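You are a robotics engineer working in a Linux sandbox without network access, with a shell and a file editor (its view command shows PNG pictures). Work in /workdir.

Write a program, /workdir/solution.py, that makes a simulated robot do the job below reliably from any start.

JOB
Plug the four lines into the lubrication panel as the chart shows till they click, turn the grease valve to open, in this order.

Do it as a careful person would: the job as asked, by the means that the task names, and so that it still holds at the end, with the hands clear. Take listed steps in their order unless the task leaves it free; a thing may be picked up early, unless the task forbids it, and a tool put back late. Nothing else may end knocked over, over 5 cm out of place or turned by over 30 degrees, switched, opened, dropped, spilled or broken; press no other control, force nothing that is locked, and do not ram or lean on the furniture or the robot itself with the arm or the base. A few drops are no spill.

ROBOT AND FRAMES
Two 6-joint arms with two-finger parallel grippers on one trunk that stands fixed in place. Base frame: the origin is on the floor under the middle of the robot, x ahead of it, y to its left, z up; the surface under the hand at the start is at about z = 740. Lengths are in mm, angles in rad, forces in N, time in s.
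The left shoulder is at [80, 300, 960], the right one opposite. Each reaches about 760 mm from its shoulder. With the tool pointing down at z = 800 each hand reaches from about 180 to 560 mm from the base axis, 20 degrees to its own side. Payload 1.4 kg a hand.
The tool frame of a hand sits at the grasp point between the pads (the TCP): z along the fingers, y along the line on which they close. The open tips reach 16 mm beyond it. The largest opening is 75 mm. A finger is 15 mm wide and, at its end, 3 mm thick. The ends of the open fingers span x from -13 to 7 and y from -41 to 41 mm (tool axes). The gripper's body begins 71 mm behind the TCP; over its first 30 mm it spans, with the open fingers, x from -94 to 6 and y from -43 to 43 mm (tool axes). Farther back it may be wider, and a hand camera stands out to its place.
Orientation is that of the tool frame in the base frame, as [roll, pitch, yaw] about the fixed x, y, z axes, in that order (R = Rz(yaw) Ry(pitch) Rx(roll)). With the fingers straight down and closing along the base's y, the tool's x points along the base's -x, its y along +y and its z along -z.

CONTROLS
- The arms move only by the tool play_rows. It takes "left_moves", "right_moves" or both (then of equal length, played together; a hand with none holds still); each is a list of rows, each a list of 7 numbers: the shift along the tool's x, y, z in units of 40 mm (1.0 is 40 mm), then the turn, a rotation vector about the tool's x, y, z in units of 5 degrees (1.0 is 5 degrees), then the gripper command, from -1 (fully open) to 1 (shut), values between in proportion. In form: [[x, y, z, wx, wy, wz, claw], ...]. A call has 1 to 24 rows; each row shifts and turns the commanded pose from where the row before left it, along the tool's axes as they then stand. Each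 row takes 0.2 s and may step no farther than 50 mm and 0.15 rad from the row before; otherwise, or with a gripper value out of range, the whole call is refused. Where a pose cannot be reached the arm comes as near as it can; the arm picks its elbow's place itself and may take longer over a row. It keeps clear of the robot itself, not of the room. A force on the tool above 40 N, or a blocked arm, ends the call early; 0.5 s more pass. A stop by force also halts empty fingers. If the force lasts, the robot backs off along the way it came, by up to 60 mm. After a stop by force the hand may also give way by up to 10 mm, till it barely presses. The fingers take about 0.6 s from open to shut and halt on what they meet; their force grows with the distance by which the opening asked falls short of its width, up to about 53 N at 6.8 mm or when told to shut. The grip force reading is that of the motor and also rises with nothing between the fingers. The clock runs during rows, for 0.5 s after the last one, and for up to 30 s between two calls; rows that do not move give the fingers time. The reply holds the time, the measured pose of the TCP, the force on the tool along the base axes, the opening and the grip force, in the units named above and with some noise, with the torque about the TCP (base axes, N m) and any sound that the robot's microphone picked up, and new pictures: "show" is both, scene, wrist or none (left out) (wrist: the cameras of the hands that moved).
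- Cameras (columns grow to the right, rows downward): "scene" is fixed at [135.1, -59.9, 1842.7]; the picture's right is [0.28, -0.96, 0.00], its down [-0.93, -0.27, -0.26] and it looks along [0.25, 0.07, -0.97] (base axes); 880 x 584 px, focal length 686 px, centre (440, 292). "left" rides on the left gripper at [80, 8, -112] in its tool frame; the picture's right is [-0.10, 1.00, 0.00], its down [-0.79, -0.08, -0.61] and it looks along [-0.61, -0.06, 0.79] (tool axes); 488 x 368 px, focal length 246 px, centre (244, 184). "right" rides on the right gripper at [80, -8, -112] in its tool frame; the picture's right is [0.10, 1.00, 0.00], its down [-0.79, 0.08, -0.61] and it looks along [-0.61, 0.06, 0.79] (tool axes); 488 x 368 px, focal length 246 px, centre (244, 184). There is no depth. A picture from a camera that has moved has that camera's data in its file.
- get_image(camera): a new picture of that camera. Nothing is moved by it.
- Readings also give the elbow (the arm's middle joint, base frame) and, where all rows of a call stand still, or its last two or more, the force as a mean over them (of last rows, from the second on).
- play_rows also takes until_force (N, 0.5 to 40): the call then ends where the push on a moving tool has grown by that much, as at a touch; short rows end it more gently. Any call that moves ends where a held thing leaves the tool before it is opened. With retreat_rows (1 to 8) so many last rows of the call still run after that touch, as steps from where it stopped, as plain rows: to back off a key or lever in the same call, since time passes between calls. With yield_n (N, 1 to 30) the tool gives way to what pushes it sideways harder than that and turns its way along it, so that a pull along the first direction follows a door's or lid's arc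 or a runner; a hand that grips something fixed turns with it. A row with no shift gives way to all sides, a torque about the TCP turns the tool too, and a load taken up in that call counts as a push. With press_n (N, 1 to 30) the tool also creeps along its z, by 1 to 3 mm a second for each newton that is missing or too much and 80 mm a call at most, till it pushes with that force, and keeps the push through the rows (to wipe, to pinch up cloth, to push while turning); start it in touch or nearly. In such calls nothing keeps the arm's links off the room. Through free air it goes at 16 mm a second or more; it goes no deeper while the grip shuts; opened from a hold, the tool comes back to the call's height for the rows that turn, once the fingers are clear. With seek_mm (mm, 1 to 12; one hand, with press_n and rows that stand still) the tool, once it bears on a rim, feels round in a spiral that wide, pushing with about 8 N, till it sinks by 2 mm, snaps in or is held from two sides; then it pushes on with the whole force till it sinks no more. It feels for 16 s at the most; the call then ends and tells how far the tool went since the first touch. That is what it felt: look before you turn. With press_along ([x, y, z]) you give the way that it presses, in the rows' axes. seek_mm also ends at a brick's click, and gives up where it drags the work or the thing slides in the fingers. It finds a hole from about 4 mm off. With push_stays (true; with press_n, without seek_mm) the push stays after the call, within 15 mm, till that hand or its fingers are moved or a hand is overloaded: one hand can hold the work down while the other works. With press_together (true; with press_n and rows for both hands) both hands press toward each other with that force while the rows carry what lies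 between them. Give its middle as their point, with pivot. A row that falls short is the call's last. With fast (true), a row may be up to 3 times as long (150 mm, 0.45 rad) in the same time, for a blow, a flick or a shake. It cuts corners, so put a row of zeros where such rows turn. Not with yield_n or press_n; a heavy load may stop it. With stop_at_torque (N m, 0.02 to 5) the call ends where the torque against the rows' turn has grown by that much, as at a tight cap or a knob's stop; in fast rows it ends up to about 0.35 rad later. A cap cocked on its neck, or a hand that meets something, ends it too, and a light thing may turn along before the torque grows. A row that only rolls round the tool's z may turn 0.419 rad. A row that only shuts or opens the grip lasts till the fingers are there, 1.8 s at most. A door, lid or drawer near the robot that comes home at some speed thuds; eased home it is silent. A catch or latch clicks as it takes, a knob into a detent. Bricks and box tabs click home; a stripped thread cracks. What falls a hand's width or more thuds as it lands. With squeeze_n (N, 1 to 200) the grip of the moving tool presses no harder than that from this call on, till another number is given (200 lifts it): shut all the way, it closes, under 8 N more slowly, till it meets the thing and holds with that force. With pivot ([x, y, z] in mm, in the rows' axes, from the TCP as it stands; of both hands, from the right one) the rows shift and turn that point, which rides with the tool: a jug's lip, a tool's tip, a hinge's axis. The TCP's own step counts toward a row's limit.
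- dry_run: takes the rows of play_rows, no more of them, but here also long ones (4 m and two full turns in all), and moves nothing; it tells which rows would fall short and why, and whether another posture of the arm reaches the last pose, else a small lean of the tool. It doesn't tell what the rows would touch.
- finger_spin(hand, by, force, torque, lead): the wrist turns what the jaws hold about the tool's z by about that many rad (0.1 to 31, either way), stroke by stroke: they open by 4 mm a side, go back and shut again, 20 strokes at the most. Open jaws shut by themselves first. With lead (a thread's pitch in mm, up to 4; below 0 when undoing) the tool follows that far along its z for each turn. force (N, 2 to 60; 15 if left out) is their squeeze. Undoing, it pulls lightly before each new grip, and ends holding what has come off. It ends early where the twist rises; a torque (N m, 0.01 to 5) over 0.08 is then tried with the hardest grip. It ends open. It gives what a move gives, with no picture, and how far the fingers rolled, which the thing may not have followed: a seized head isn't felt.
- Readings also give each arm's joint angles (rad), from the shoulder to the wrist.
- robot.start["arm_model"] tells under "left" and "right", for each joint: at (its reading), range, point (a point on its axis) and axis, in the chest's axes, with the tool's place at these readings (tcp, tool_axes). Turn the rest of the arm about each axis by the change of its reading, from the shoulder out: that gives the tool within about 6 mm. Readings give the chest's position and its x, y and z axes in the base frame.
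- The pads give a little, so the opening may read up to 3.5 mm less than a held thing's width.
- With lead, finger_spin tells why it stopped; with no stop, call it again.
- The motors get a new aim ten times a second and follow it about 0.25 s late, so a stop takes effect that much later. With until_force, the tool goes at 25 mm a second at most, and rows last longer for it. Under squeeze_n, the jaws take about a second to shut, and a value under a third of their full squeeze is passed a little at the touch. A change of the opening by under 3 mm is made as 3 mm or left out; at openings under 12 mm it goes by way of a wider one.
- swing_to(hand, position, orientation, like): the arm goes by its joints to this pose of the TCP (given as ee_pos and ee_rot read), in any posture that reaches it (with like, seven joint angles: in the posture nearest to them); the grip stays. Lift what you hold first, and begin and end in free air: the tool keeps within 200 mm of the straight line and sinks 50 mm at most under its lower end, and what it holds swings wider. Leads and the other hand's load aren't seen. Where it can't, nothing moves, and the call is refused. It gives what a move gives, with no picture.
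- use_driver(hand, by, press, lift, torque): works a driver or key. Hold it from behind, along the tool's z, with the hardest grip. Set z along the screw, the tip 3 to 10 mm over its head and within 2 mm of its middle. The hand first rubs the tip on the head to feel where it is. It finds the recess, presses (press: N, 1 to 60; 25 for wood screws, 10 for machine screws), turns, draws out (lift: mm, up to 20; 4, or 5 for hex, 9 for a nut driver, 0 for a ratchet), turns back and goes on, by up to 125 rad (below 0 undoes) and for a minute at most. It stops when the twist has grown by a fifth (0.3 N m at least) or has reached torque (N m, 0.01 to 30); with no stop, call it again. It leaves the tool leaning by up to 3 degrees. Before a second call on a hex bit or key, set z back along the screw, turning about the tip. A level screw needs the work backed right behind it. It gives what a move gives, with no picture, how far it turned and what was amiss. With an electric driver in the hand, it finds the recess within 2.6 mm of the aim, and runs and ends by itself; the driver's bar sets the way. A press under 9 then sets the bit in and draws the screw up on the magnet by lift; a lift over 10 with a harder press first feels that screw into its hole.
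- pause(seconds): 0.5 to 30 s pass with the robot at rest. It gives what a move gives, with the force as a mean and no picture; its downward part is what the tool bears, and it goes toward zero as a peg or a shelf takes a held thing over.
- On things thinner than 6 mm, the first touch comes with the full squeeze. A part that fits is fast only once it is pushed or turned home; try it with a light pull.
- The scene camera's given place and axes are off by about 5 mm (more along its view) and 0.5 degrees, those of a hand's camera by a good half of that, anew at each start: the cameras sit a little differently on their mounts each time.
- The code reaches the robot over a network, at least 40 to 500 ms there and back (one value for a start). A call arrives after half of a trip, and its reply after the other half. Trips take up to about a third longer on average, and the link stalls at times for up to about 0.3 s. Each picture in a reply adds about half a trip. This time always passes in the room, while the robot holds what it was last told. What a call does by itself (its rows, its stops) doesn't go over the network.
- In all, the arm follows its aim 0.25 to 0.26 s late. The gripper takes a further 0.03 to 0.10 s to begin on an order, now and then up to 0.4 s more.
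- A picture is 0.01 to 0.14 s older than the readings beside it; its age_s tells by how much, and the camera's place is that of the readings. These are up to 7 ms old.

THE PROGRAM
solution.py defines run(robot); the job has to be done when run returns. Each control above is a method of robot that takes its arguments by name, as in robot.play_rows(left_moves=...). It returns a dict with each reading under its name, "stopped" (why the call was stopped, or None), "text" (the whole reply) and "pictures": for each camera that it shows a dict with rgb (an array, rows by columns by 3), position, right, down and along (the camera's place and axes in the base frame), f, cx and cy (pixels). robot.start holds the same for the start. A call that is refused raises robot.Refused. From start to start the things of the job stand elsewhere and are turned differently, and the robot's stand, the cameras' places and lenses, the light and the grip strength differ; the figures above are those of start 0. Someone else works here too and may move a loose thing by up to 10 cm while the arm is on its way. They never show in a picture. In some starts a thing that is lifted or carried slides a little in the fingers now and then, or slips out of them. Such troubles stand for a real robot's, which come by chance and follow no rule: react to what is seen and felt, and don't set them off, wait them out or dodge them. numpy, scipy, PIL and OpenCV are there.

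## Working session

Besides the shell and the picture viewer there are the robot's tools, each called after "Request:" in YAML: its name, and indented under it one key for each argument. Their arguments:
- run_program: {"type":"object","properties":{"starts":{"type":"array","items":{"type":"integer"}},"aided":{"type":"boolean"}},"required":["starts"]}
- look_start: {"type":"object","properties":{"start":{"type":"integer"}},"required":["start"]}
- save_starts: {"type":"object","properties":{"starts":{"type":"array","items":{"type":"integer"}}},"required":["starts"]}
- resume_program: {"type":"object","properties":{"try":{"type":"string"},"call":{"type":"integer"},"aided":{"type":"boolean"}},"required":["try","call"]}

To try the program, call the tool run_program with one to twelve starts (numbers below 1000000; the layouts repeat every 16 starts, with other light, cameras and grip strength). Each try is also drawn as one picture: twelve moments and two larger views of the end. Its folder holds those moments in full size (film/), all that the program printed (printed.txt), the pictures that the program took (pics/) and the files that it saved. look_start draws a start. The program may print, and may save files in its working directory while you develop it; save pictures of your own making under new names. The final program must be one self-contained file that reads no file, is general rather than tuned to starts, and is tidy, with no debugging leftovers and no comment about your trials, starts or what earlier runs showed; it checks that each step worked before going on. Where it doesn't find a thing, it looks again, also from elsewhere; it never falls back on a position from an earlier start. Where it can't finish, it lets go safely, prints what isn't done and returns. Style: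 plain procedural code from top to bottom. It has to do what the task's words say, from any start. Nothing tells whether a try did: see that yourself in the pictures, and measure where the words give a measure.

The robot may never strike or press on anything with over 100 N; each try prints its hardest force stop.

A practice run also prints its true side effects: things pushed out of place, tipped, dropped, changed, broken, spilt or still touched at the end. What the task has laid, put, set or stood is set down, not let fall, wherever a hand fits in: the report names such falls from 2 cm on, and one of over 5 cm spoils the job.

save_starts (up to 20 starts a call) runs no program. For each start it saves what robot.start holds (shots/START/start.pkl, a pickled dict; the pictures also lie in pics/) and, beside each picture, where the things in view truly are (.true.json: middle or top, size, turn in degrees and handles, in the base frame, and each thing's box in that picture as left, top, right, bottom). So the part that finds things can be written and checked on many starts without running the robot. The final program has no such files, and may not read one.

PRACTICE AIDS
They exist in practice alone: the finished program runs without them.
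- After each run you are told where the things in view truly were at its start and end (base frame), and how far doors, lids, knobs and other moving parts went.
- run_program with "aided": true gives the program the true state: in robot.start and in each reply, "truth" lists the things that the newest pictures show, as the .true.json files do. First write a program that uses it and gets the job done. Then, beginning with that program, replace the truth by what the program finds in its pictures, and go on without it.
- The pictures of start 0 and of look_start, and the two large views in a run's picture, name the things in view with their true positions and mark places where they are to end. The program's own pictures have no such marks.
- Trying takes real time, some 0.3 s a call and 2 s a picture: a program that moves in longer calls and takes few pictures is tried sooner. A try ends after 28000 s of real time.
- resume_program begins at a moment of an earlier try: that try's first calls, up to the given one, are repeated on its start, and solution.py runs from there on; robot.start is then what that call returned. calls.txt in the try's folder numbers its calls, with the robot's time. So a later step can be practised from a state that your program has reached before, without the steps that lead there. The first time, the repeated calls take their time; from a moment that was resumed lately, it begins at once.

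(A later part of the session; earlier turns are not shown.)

View /workdir/v/a.png

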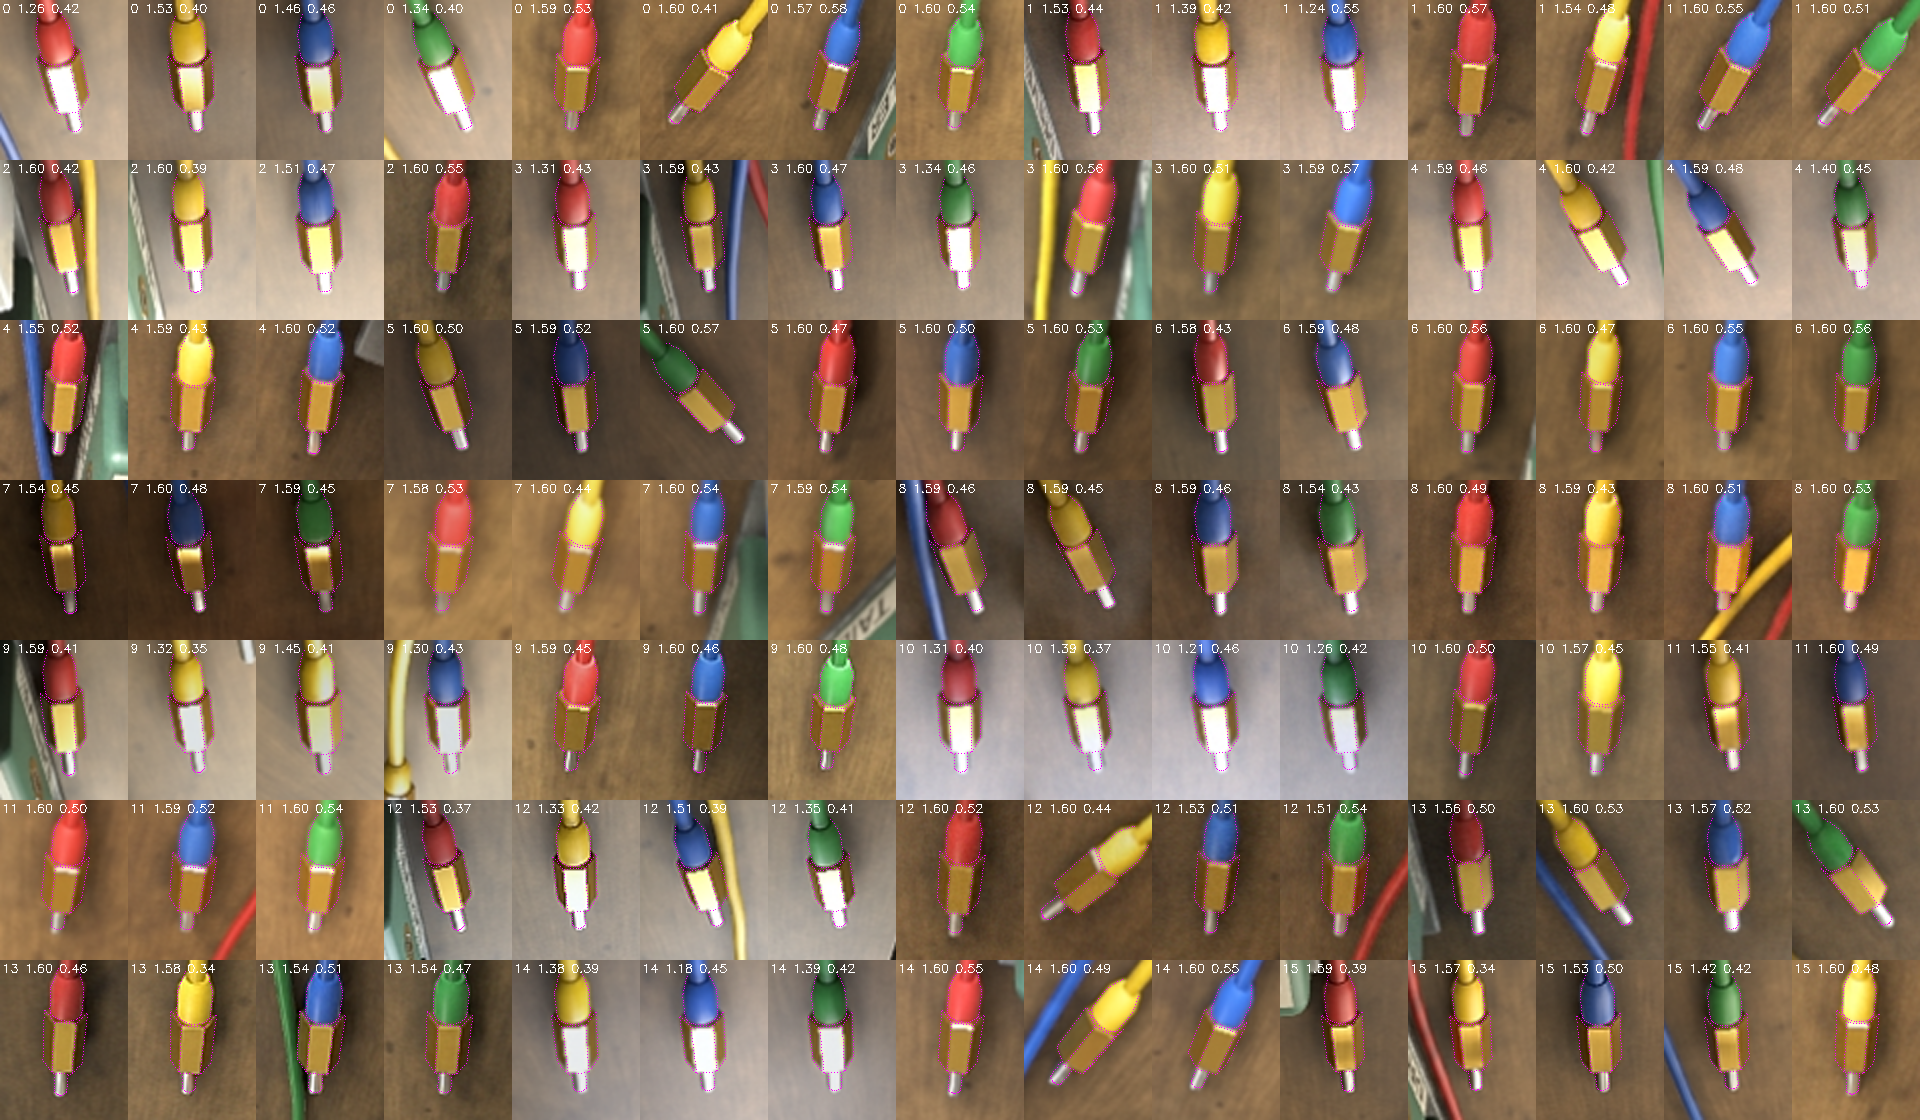

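```bash
cd /workdir; ls; ls dev; cat dev/mk.sh; cat dev/p1_arm.py
```

```text
__pycache__
dev
pics
runs
shots
solution.py
start0
v
allv.pkl
base.py
c1.py
c2.py
c3.py
c4.py
data.py
devtools.py
e1.py
e10.py
e2.py
e3.py
e4.py
e5.py
e6.py
e7.py
e8.py
e9.py
k1.py
k2.py
lib.py
m1.py
m2.py
m3.py
m4.py
m5.py
mk.sh
p1_arm.py
p2_panel.py
p3_plug.py
rc0.pkl
rc1.pkl
rc10.pkl
rc11.pkl
rc12.pkl
rc13.pkl
rc14.pkl
rc15.pkl
rc2.pkl
rc3.pkl
rc4.pkl
rc5.pkl
rc6.pkl
rc7.pkl
rc8.pkl
rc9.pkl
recal.py
sheet.py
t1.py
tex.png
views.pkl
w.py
#!/bin/bash
# usage: mk.sh part... : builds solution.py
cd /workdir; cat "$@" > solution.py; python3 -m py_compile solution.py && wc -l solution.py
"""Plugs the four grease lines into the lubrication panel as its chart shows, then opens the grease valve.

Lengths are in mm. Headings and tilts are in degrees: heading 0 is straight ahead, and a tilted hand
points forward and down, which keeps its wedge-shaped fingers off the panel.
"""
import itertools

import cv2
import numpy as np
from scipy.optimize import least_squares
from scipy.spatial.transform import Rotation

UP = np.array([0.0, 0.0, 1.0])
AHEAD = np.array([1.0, 0.0, 0.0])

# The panel, measured from the middle of its row of sockets.
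SOCKET_Y = np.array([225, 150, 67.5, 22.5, -22.5, -67.5, -150, -225])
SOCKET_HEIGHT = 50.0
BLOCK_TOP = 20.0
VALVE_PIVOT = np.array([70.0, 0.0, 36.0])
NOMINAL_TABLE = 740.0

# A plug's parts as (place along it from its middle, radius).
BOOT = [(-26, 4), (-20, 6), (-12, 6)]
NUT = [(-12, 8.08), (10, 8.08)]
PIN = [(10, 2.75), (24.5, 2.75), (26, 1.2)]

# The arms: moving joints, their errors, and the hand.
JOINTS = [0, 1, 3, 4, 5, 6]
ERROR_SPREAD = np.r_[0.5, 0.5, 0.5, 4.0, 2.0, 3.0, [2.5] * 3, [0.3] * 3, [1.5] * 3]
SAG_PER_NM = np.radians([0.0, 0.05, 0.015, 0.35, 0.9, 0.0])
BASE_PLAY = np.radians(0.11)
FULL_OPENING = 75.0


# ---------------------------------------------------------------- geometry

def turn(vector):
    return cv2.Rodrigues(np.asarray(vector, float))[0]


def turn_of(matrix):
    return Rotation.from_matrix(matrix).as_rotvec()


def unit(vector):
    return vector / np.linalg.norm(vector)


def wrap(degrees):
    return (degrees + 180) % 360 - 180


def level(heading):
    return np.array([np.cos(np.radians(heading)), np.sin(np.radians(heading)), 0.0])


def heading_of(vector):
    return np.degrees(np.arctan2(vector[1], vector[0]))


def facing(heading, tilt, roll=0.0):
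    """The tool's orientation for a heading, a tilt, and a roll about the heading."""
    return Rotation.from_euler('yxz', [-tilt, roll, heading], degrees=True).as_matrix() @ np.diag([-1.0, 1.0, -1.0])


# ---------------------------------------------------------------- arm model

def make_arm(robot, name):
    model = robot.start['arm_model'][name]
    chest = np.array(robot.start['chest position'])
    axes = np.array(model['axis'], float)[JOINTS]
    arm = dict(robot=robot, name=name, side=1 if name == 'left' else -1,
               axes=axes / np.linalg.norm(axes, axis=1)[:, None], points=np.array(model['point'])[JOINTS] + chest,
               home=np.array(model['at'])[JOINTS], limits=np.array(model['range'])[JOINTS],
               home_tcp=np.array(model['tcp']) + chest,
               home_axes=Rotation.from_matrix(np.array(model['tool_axes']).T).as_matrix(),
               errors=np.zeros(len(ERROR_SPREAD)), shift=np.zeros(3), sightings=[], play=0.0, opening=FULL_OPENING)
    arm['q'] = arm['home']
    note_reply(arm, robot.start)
    arm['aim'] = arm['read']
    return arm


def forward(arm, q):
    """Tool position and axes as the motors would read them, with each joint's axis and a point on it."""
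    rot, shift, axes, points = np.eye(3), np.zeros(3), [], []
    for axis, point, angle in zip(arm['axes'], arm['points'], q - arm['home']):
        axes.append(rot @ axis)
        points.append(rot @ point + shift)
        step = turn(axis * angle)
        shift = shift + rot @ (point - step @ point)
        rot = rot @ step
    return rot @ arm['home_tcp'] + shift, rot @ arm['home_axes'], np.array(axes), np.array(points)


def posture(arm, q, play=0.0):
    """What the error model needs to know of a posture: the joints' lines, and their sag and play."""
    tcp, rot, axes, points = forward(arm, q)
    centres = np.array([(points[1] + points[2]) / 2, (points[2] + points[3]) / 2, points[4], points[5],
                        tcp + rot @ [-44, 0, -95]])
    weights = 9.81 * np.array([1.3, 0.9, 0.45, 0.4, 0.7])
    levers = np.array([weights[max(j - 1, 0):] @ (centres[max(j - 1, 0):] - points[j]) for j in range(6)])
    torques = (levers[:, 0] * axes[:, 1] - levers[:, 1] * axes[:, 0]) / 1000
    return dict(axes=axes, points=points, give=SAG_PER_NM * torques + np.r_[play, np.zeros(5)])


def bend(stance, errors, position, rot):
    """Moves a pose on the hand by the joints' errors."""
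    angles = np.radians(errors[:6]) + stance['give']
    for j in range(5, -1, -1):
        step = turn(stance['axes'][j] * angles[j])
        position, rot = stance['points'][j] + step @ (position - stance['points'][j]), step @ rot
    return position, rot


def zero_shift(arm, errors):
    """The joints' errors leave the TCP nearly right in the home posture; this is the shift that says so."""
    stance = dict(axes=arm['axes'], points=arm['points'], give=np.zeros(6))
    return arm['home_tcp'] - bend(stance, errors, arm['home_tcp'], np.eye(3))[0] + errors[12:15]


def true_pose(arm):
    position, rot = bend(posture(arm, arm['q'], arm['play']), arm['errors'], *arm['read'])
    return position + arm['shift'], rot


def solve_arm(arm, position, rot, q, margin=0.03):
    """Joint readings that bring the hand truly to a pose, or near it, and whether they get there."""
    low, high = arm['limits'][:, 0] + margin, arm['limits'][:, 1] - margin
    low[2] = 0.65
    give = None
    for _ in range(25):
        if give is None:
            give = np.radians(arm['errors'][:6]) + posture(arm, q, arm['play'])['give']
            fresh = True
        tcp, axes_now, axes, points = forward(arm, q + give)
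        miss = np.r_[(position - arm['shift'] - tcp) / 300, turn_of(rot @ axes_now.T)]
        if np.abs(miss).max() < 2e-4:
            if fresh:
                return q, True
            give = None
            continue
        jacobian = np.r_[np.cross(axes, tcp - points).T / 300, axes.T]
        step = np.linalg.solve(jacobian.T @ jacobian + 1e-3 * np.eye(6), jacobian.T @ miss)
        before, q = q, np.clip(q + step * min(1.0, 0.5 / np.abs(step).max()), low, high)
        fresh = False
        if np.abs(q - before).max() < 1e-5:
            break
    return q, False


def reaches(arm, position, rot, margin=0.08):
    """Whether the arm can take this pose with some room left in its joints."""
    azimuth = heading_of(position - arm['points'][0])
    seed = arm['home'].copy()
    seed[0] += np.radians(azimuth) * arm['axes'][0, 2]
    seed[5] += np.radians(np.clip(wrap(heading_of(np.cross(rot[:, 1], UP)) - azimuth), -110, 110)) * arm['axes'][5, 2]
    q, reached = solve_arm(arm, position, rot, seed, margin)
    return reached and q[2] > 0.8


# ---------------------------------------------------------------- moving

def note_reply(arm, reply):
    name = arm['name']
    q = np.array(reply[name + '_joint angles'])[JOINTS]
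    arm['play'] = float(np.clip(arm['play'] - (q[0] - arm['q'][0]), -BASE_PLAY, BASE_PLAY))
    arm['q'] = q
    arm['read'] = (np.array(reply[name + '_ee_pos'], float),
                   Rotation.from_euler('xyz', reply[name + '_ee_rot']).as_matrix())
    arm['width'] = reply[name + '_gripper_width']
    arm['force'] = np.array(reply[name + '_ft_force'], float)


def play(arm, aims, show='none', **options):
    """Plays one row for each commanded pose, and returns the last reply."""
    rows, (position, rot) = [], arm['aim']
    claw = float(np.clip(1 - 2 * arm['opening'] / FULL_OPENING, -1, 1))
    for next_position, next_rot in aims:
        shift, twist = next_position - position, turn_of(rot.T @ next_rot)
        count = max(1, int(np.ceil(max(np.linalg.norm(shift) / 48, np.linalg.norm(twist) / 0.145))))
        for k in range(count):
            local = (rot @ turn(twist * k / count)).T @ shift / count
            rows.append([*map(float, local / 40), *map(float, np.degrees(twist) / count / 5), claw])
        position, rot = next_position, next_rot
    arm['aim'] = (position, rot)
    for first in range(0, len(rows), 24):
        reply = arm['robot'].play_rows(**{arm['name'] + '_moves': rows[first:first + 24]}, show=show, **options)
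        note_reply(arm, reply)
        if reply['stopped'] or 'out of reach' in reply['text']:
            arm['aim'] = arm['read']
            break
    return reply


def hold(arm, rows=1, **options):
    return play(arm, [arm['aim']] * rows, **options)


def set_opening(arm, opening, rows=3):
    arm['opening'] = opening
    return hold(arm, rows)


def move(arm, *poses, step=45.0):
    """Takes the hand along straight lines through true poses; tells whether it went unhindered."""
    (position, rot), q, aims = true_pose(arm), arm['q'], []
    for goal, goal_rot in poses:
        # The heading turns the way that the wrist can follow, which is not always the shorter one.
        ends = []
        for point, axes in ((position, rot), (goal, goal_rot)):
            azimuth, heading = heading_of(point - arm['points'][0]), heading_of(np.cross(axes[:, 1], UP))
            ends.append(np.radians(azimuth + wrap(heading - azimuth)))
        swing = ends[1] - ends[0]
        lean = turn_of(rot.T @ turn(-swing * UP) @ goal_rot)
        count = int(np.ceil(max(np.linalg.norm(goal - position) / step,
                                np.hypot(swing, np.linalg.norm(lean)) / (0.003 * step), 1)))
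        for share in np.arange(1, count + 1) / count:
            q, _ = solve_arm(arm, position + share * (goal - position),
                             turn(share * swing * UP) @ rot @ turn(share * lean), q)
            aims.append(forward(arm, q)[:2])
        position, rot = goal, goal_rot
    reply = play(arm, aims)
    (aim, aim_rot), (read, read_rot) = arm['aim'], arm['read']
    if np.linalg.norm(aim - read) > 7 or np.linalg.norm(turn_of(aim_rot.T @ read_rot)) > 0.02:
        arm['aim'] = arm['read']
    return not reply['stopped'] and np.linalg.norm(true_pose(arm)[0] - position) < 12


def nudge(arm, shift, twist=np.zeros(3), rows=1, **options):
    """Shifts and turns the commanded pose, in the base's axes."""
    position, rot = arm['aim']
    shares = np.arange(1, rows + 1) / rows
    return play(arm, [(position + shift * share, turn(twist * share) @ rot) for share in shares], **options)


def settle(arm, goal, goal_rot, within=0.6, tries=5):
    """Works against the joints' friction and sag till the hand truly stands at the pose."""
    for _ in range(tries):
        position, rot = true_pose(arm)
        twist = turn_of(goal_rot @ rot.T)
        if np.linalg.norm(goal - position) < within and np.linalg.norm(twist) < np.radians(1.5 * within):
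            break
        nudge(arm, goal - position, twist)
    return np.linalg.norm(goal - true_pose(arm)[0])


def park(arm):
    position, rot = true_pose(arm)
    rest = np.array([285.0, 390.0 * arm['side'], 870.0])
    if np.linalg.norm(position - rest) > 15:
        move(arm, (np.r_[position[:2], max(position[2], 870.0)], rot), (rest, facing(0, -15)))
```

```bash
cd /workdir; cat dev/p2_panel.py; cat dev/p3_plug.py
```

```text
# ---------------------------------------------------------------- pictures

def view_of(picture):
    return dict(rgb=picture['rgb'], f=picture['f'], centre=np.array([picture['cx'], picture['cy']]) - 0.5,
                eye=np.array(picture['position'], float),
                axes=np.c_[picture['right'], picture['down'], picture['along']])


def place_camera(view, errors, shift):
    """Puts a hand camera's view where the arm's errors truly leave it."""
    eye, axes, tool = view['as_read']
    eye, axes = bend(view['stance'], errors, eye + tool @ errors[6:9],
                     turn(tool @ np.radians(errors[9:12])) @ axes)
    view['eye'], view['axes'] = eye + shift, axes


def look(arm):
    """A picture from the hand's camera, taken at rest."""
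    view = view_of(hold(arm, show='wrist')['pictures'][arm['name']])
    view['as_read'] = (view['eye'], view['axes'], arm['read'][1])
    view['stance'] = posture(arm, arm['q'], arm['play'])
    view['tool'] = true_pose(arm)
    view['width'] = arm['width']
    place_camera(view, arm['errors'], arm['shift'])
    return view


def project(view, points):
    local = (points - view['eye']) @ view['axes']
    return local[..., :2] / np.maximum(local[..., 2:], 1.0) * view['f'] + view['centre']


def in_picture(view, points):
    pixels = project(view, points)
    return ((pixels > 0) & (pixels < np.array(view['rgb'].shape[1::-1]) - 1)).all(-1)


def sample(image, pixels, method=cv2.INTER_LINEAR):
    """The image's values at a 2D array of pixels; zero outside it."""
    pixels = np.clip(pixels, -5000, 5000).astype(np.float32)
    return cv2.remap(image, pixels[..., 0], pixels[..., 1], method)


def shares(rgb):
    """Each colour's share of a pixel's brightness."""
    rgb = rgb.astype(np.float32)
    return (rgb + 6) / (rgb.sum(-1, keepdims=True) + 18)


# ---------------------------------------------------------------- the panel

def find_panel_roughly(views):
    """Where the green blocks, the grey manifold and the red caps fit the pictures best, and how well."""
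    bearings = SOCKET_Y[np.abs(SOCKET_Y) > 100]
    green = [(x, y + dy, z) for y in bearings for dy in (-19, 19) for x, z in ((0, -5), (0, 10), (32, 20), (45, 20))]
    grey = [(x, y, z) for y in (-88, -45, 0, 45, 88) for x, z in ((0, -20), (0, 10), (10, 20), (35, 20))]
    red = [(72, y, 43) for y in (-35, -50, -65)]
    xs, ys = np.meshgrid(np.arange(340, 640, 5.0), np.arange(-260, 260, 5.0))
    origins = np.c_[xs.ravel(), ys.ravel(), np.full(xs.size, NOMINAL_TABLE + SOCKET_HEIGHT)]
    total = 0.0
    for view in views:
        r, g, b = shares(view['rgb']).transpose(2, 0, 1)
        maps = ((g - r > 0.04) & (g > b), (np.abs(r - b) < 0.07) & (g - r < 0.04), (r - g > 0.28))
        for mask, points, weight in zip(maps, (green, grey, red), (1.0, 0.3, 0.3)):
            blurred = cv2.GaussianBlur(mask.astype(np.float32), (0, 0), 2.5)
            total = total + weight * sample(blurred, project(view, origins[:, None] + points)).mean(1)
    return origins[total.argmax()], total.max() / len(views)


def face_picture(view, origin, ys, zs):
    """The view straightened onto the plane of the sockets."""
    y, z = np.meshgrid(ys, zs)
    points = origin + np.stack([0 * y, y, z], -1)
    return sample(view['rgb'], project(view, points), cv2.INTER_CUBIC).astype(np.float32)


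def ring_likeness(face, scale):
    """How well each place of a straightened view looks like a socket: a dark hole in a brass ring."""
    def disc(radius):
        grid = np.arange(-round(radius * scale), round(radius * scale) + 1) / scale
        return np.hypot(*np.meshgrid(grid, grid))

    radii = disc(5.4)
    pattern = np.where(radii < 3, 0, np.where(radii < 4.2, 1, 0.5)).astype(np.float32)
    pattern = cv2.GaussianBlur(pattern, (0, 0), 0.7 * scale)
    grey = cv2.GaussianBlur(face.mean(2), (0, 0), 0.5 * scale)
    likeness = cv2.matchTemplate(np.pad(grey, len(radii) // 2, 'edge'), pattern, cv2.TM_CCOEFF_NORMED)
    radii = disc(13)
    ring, around = 1.0 * ((radii > 4.5) & (radii < 7.5)), 1.0 * ((radii > 10) & (radii < 13))
    r, g, b = shares(face).transpose(2, 0, 1)
    brass = cv2.filter2D(r - b, -1, ring / ring.sum() - around / around.sum())
    on_green = cv2.filter2D(g - r, -1, around / around.sum()) > 0.04
    return likeness * (brass > 0.03), on_green


def match_socket_row(view, origin):
    """Tells the sockets apart in a view whose place is known only roughly: (socket, pixel) pairs."""
    ys, zs = np.arange(350, -350, -1.0), np.arange(100, -100, -1.0)
    likeness, on_green = ring_likeness(face_picture(view, origin, ys, zs), 1)
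    rows, cols = np.nonzero((likeness == cv2.dilate(likeness, np.ones((9, 9)))) & (likeness > 0.45))
    keep = np.argsort(-likeness[rows, cols])[:14]
    rows, cols = rows[keep], cols[keep]
    spots = ys[cols] + 1j * zs[rows]
    wrong_block = 100.0 * (on_green[rows, cols] != (np.abs(SOCKET_Y) > 100)[:, None])
    best, pairs = 0.0, []
    for a, b in itertools.permutations(range(len(spots)), 2):
        for s, t in itertools.combinations(range(8), 2):
            stretch = (spots[a] - spots[b]) / (SOCKET_Y[s] - SOCKET_Y[t])
            if abs(stretch - 1) > 0.3:
                continue
            expected = spots[a] + stretch * (SOCKET_Y - SOCKET_Y[s])
            gaps = np.abs(expected[:, None] - spots) + wrong_block
            found = np.nonzero(gaps.min(1) < 9)[0]
            score = (1 - gaps.min(1)[found] / 30).sum() - np.abs(expected - SOCKET_Y).mean() / 100
            if score > best:
                best, pairs = score, [(k, spots[gaps[k].argmin()]) for k in found]
    return [(k, project(view, origin + [0, spot.real, spot.imag])) for k, spot in pairs] if len(pairs) >= 4 else []


def sight_sockets(view, origin, within, sockets=range(8)):
    """The open sockets that show near their expected places, to a fraction of a pixel: (socket, pixel) pairs."""
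    scale, pairs = 3, []
    offsets = np.arange((within + 13) * scale, -(within + 13) * scale - 1, -1) / scale
    for k in sockets:
        face = face_picture(view, origin, SOCKET_Y[k] + offsets, offsets)
        likeness = ring_likeness(face, scale)[0][13 * scale:-13 * scale, 13 * scale:-13 * scale]
        i, j = np.unravel_index(likeness.argmax(), likeness.shape)
        if likeness[i, j] < 0.7 or min(i, j) == 0 or max(i, j) == len(likeness) - 1:
            continue
        row, col = likeness[i, j - 1:j + 2], likeness[i - 1:i + 2, j]
        dj, di = (0.5 * (v[0] - v[2]) / (v[0] - 2 * v[1] + v[2] - 1e-9) for v in (row, col))
        spot = origin + [0, SOCKET_Y[k] + within - (j + dj) / scale, within - (i + di) / scale]
        if in_picture(view, spot + [[0, 8, 8], [0, -8, -8], [0, 8, -8], [0, -8, 8]]).all():
            pairs.append((k, project(view, spot)))
    return pairs


def fit_arms(cell):
    """Fits both arms' errors and the panel's place to all the sockets sighted so far."""
    arms, size = cell['arms'], len(ERROR_SPREAD)

    def misses(x):
        origin = x[-3:]
        out = [(origin - cell['rough_origin']) / [30, 30, 5]]
        for n, arm in enumerate(arms):
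            errors = x[n * size:(n + 1) * size]
            shift = zero_shift(arm, errors)
            out.append(errors / ERROR_SPREAD)
            for view, pairs in arm['sightings']:
                place_camera(view, errors, shift)
                points = origin + np.array([[0, SOCKET_Y[k], 0] for k, _ in pairs])
                miss = (project(view, points) - [pixel for _, pixel in pairs]).ravel() / 0.5
                out.append(miss / (1 + (miss / 3) ** 2) ** 0.25)
        return np.concatenate(out)

    x = least_squares(misses, np.r_[arms[0]['errors'], arms[1]['errors'], cell['origin']], max_nfev=25,
                      x_scale=np.r_[ERROR_SPREAD, ERROR_SPREAD, 3, 3, 3], diff_step=None).x
    misses(x)
    cell['origin'], cell['table'] = x[-3:], x[-1] - SOCKET_HEIGHT
    for n, arm in enumerate(arms):
        arm['errors'] = x[n * size:(n + 1) * size]
        arm['shift'] = zero_shift(arm, arm['errors'])


def calibrate(cell, arm):
    """Looks at the sockets from several postures to learn where this arm's hand and camera truly are."""
    side, good = arm['side'], 0
    stations = [(-75, 45, 60, 0, 28, 0), (-60, 160, 50, 0, 30, 0), (-55, 130, 105, -28, 2, 0),
                (-70, 30, 70, 32, 22, 0), (-90, 185, 65, -42, 35, 0), (-130, 90, 100, 0, 12, 0),
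                (-50, 110, 45, 8, 38, 12), (-50, 0, 60, -10, 22, -10),
                (-60, 90, 50, 0, 30, 0), (-50, -30, 50, 0, 32, 0), (-60, 130, 80, 20, 15, 0)]
    for x, y, z, heading, tilt, roll in stations:
        position, rot = cell['origin'] + [x, side * y, z], facing(side * heading, tilt, side * roll)
        if good >= 7 or not reaches(arm, position, rot):
            continue
        move(arm, (position, rot))
        view = look(arm)
        pairs = match_socket_row(view, cell['origin']) if good == 0 else sight_sockets(view, cell['origin'], 14)
        if len(pairs) < 2:
            continue
        for _ in range(2):
            arm['sightings'] = arm['sightings'][:good] + [(view, pairs)]
            fit_arms(cell)
            pairs = sight_sockets(view, cell['origin'], 4) or pairs
        good += 1
    park(arm)
    return good >= 3


# ---------------------------------------------------------------- the plugs

def colour_maps(view):
    """How surely each pixel has each line's colour; brass counts as yellow. The grey hand sets the white."""
    if 'colours' not in view:
        rgb = view['rgb'].astype(np.float32) + 4
        logs = np.log(rgb / rgb[310:, 150:340].mean((0, 1)))
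        u, v = logs[..., 0] - logs[..., 1], logs[..., 2] - logs[..., 1]
        measures = dict(red=(u + 0.6 * v - 0.17) / 0.25, blue=(v - u - 0.22) / 0.3,
                        green=np.minimum(-u - 0.1, -v - 0.15) / 0.17,
                        yellow=np.minimum(-v - 1.6 * u - 0.12, 2 * u + 0.45) / 0.2)
        view['colours'] = {name: np.clip(measure, 0, 1) for name, measure in measures.items()}
        channels = cv2.GaussianBlur(np.dstack([logs.mean(2), 1.5 * u, 1.5 * v]), (0, 0), 0.7)
        dx, dy = (cv2.Sobel(channels, cv2.CV_32F, *order) / 8 for order in ((1, 0), (0, 1)))
        xx, yy, xy = (dx * dx).sum(2), (dy * dy).sum(2), (dx * dy).sum(2)
        strongest = cv2.GaussianBlur(cv2.dilate(xx + yy, np.ones((5, 5))), (0, 0), 1)
        view['edges'] = np.dstack([xx - yy, 2 * xy]) / (strongest + 0.003)[..., None]
    return view['colours']


def lying(heading):
    """The axes of a level plug: toward its tip, across it, and up."""
    return turn(np.radians(heading) * UP)


def plug_outline(view, centre, axes, roll):
    """Points on the plug's visible edges, in its own axes, with their weights and their directions in the picture."""
    def rings(profile, count=20, first=0.0):
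        angles = np.radians(first + np.arange(count) * 360 / count)
        return np.array([[along, r * np.cos(a), r * np.sin(a)] for along, r in profile for a in angles])

    def pixels(points):
        return project(view, centre + points @ axes.T).astype(np.float32)

    parts = [rings([(-45, 3), (-26, 3)]), rings(BOOT), rings(NUT, 6, roll), rings(PIN)]
    hulls = [part[cv2.convexHull(pixels(part), returnPoints=False)[:, 0]] for part in parts]
    eye, nut, nut_edges = (view['eye'] - centre) @ axes, parts[2], set()
    for k in range(6):
        facet = [k, (k + 1) % 6, (k + 1) % 6 + 6, k + 6]
        middle = nut[facet].mean(0)
        if (eye - middle)[1:] @ middle[1:] > 0:
            nut_edges |= {tuple(sorted(pair)) for pair in zip(facet, np.roll(facet, 1))}
    segments = [(1, a, b) for a, b in zip(hulls[1], np.roll(hulls[1], 1, 0))]
    segments += [(2, nut[i], nut[j]) for i, j in sorted(nut_edges)]
    segments += [(3, a, b) for a, b in zip(hulls[3], np.roll(hulls[3], 1, 0))]
    points, weights, directions = [], [], []
    for part, a, b in segments:
        run = pixels(b) - pixels(a)
        length, angle = np.linalg.norm(run), np.arctan2(run[1], run[0])
        count = int(length / 1.5) + 1
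        nearer = [pixels(hull) for hull in (hulls[:part] if eye[0] < 0 else hulls[part + 1:])]
        for point in a + (np.arange(count)[:, None] + 0.5) / count * (b - a):
            if all(cv2.pointPolygonTest(hull, pixels(point).tolist(), True) < -0.5 for hull in nearer):
                points.append(point)
                weights.append(length / count * (1, 0.7, 2)[part - 1])
                directions.append([-np.cos(2 * angle), -np.sin(2 * angle)])
    return np.array(points), np.array(weights), np.array(directions)


def fit_plug(view, centre, axes, spread, roll=0.0, half_width=9.0):
    """Moves the plug's outline onto the picture's edges: its middle, its axes and how well they match.

    spread is how far it may be off along, across and up, and in pitch and heading.
    """
    colour_maps(view)
    points, weights, directions = plug_outline(view, centre, axes, roll)
    weights = weights * (np.abs(points[:, 1]) < half_width)
    spread, random = np.array(spread, float), np.random.default_rng(0)

    def turns(guesses):
        return Rotation.from_rotvec(np.c_[0 * guesses[:, 0], np.radians(guesses[:, 3:] * spread[3:])]).as_matrix()

    best = np.zeros((12, 5))
    for scatter in (1.0, 0.5, 0.35, 0.25, 0.18, 0.12, 0.08, 0.05):
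        guesses = np.r_[best, np.repeat(best, 60, 0) + scatter * random.normal(size=(720, 5))]
        moved = (guesses * spread)[:, None, :3] + points @ turns(guesses).transpose(0, 2, 1)
        aligned = (sample(view['edges'], project(view, centre + moved @ axes.T)) * directions).sum(2)
        match = np.maximum(aligned, -0.1) @ weights / weights.sum()
        order = np.argsort(0.006 * (guesses ** 2).sum(1) - match)[:12]
        best = guesses[order]
    best = best.mean(0, keepdims=True)
    return centre + axes @ (best[0] * spread)[:3], axes @ turns(best)[0], match[order].mean()


def spot_plugs(view, colour, spots):
    """Where among these spots a plug of the colour seems to lie: (likeness, middle, heading), the best first."""
    def patch(alongs, acrosses):
        return [(a, sign * b, 0) for a in alongs for b in acrosses for sign in (-1, 1)]

    maps = colour_maps(view)
    spots = spots[in_picture(view, spots)]
    thick = cv2.blur(maps[colour], (3, 3))
    rim = np.array([4 * level(heading) for heading in range(0, 360, 60)])
    spots = spots[sample(thick, project(view, spots[:, None] + rim)).mean(1) > 0.55] if len(spots) else spots
    if len(spots) == 0:
        return []
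    headings = np.arange(0, 360, 10)
    frames = np.array([lying(heading) for heading in headings])

    def cover(image, points):
        offsets = ((np.array(points, float) + [18, 0, 0]) @ frames.transpose(0, 2, 1)).reshape(-1, 3)
        return sample(image, project(view, spots[:, None] + offsets)).reshape(len(spots), len(headings), -1).mean(2)

    own, brass, nut = maps[colour], maps['yellow'], patch((-5, 0, 5), (2, 5.5))
    likeness = (cover(own, patch((-21, -18, -15), (1, 4))) + 0.4 * cover(own, patch((-31, -36, -41), (0.5,)))
                - cover(own, patch((-38, -33), (8,)) + patch((-21, -15), (11.5,)))
                + 0.5 * cover(brass, nut) - 0.8 * cover(own, nut if colour != 'yellow' else patch((19, 23), (0, 5))) - 0.3)
    found = []
    while len(found) < 4 and likeness.max() > 0.6:
        i, j = np.unravel_index(likeness.argmax(), likeness.shape)
        found.append((likeness[i, j], spots[i] + 18 * level(headings[j]), headings[j]))
        likeness[np.linalg.norm(spots - spots[i], axis=1) < 25] = 0
    return found
```

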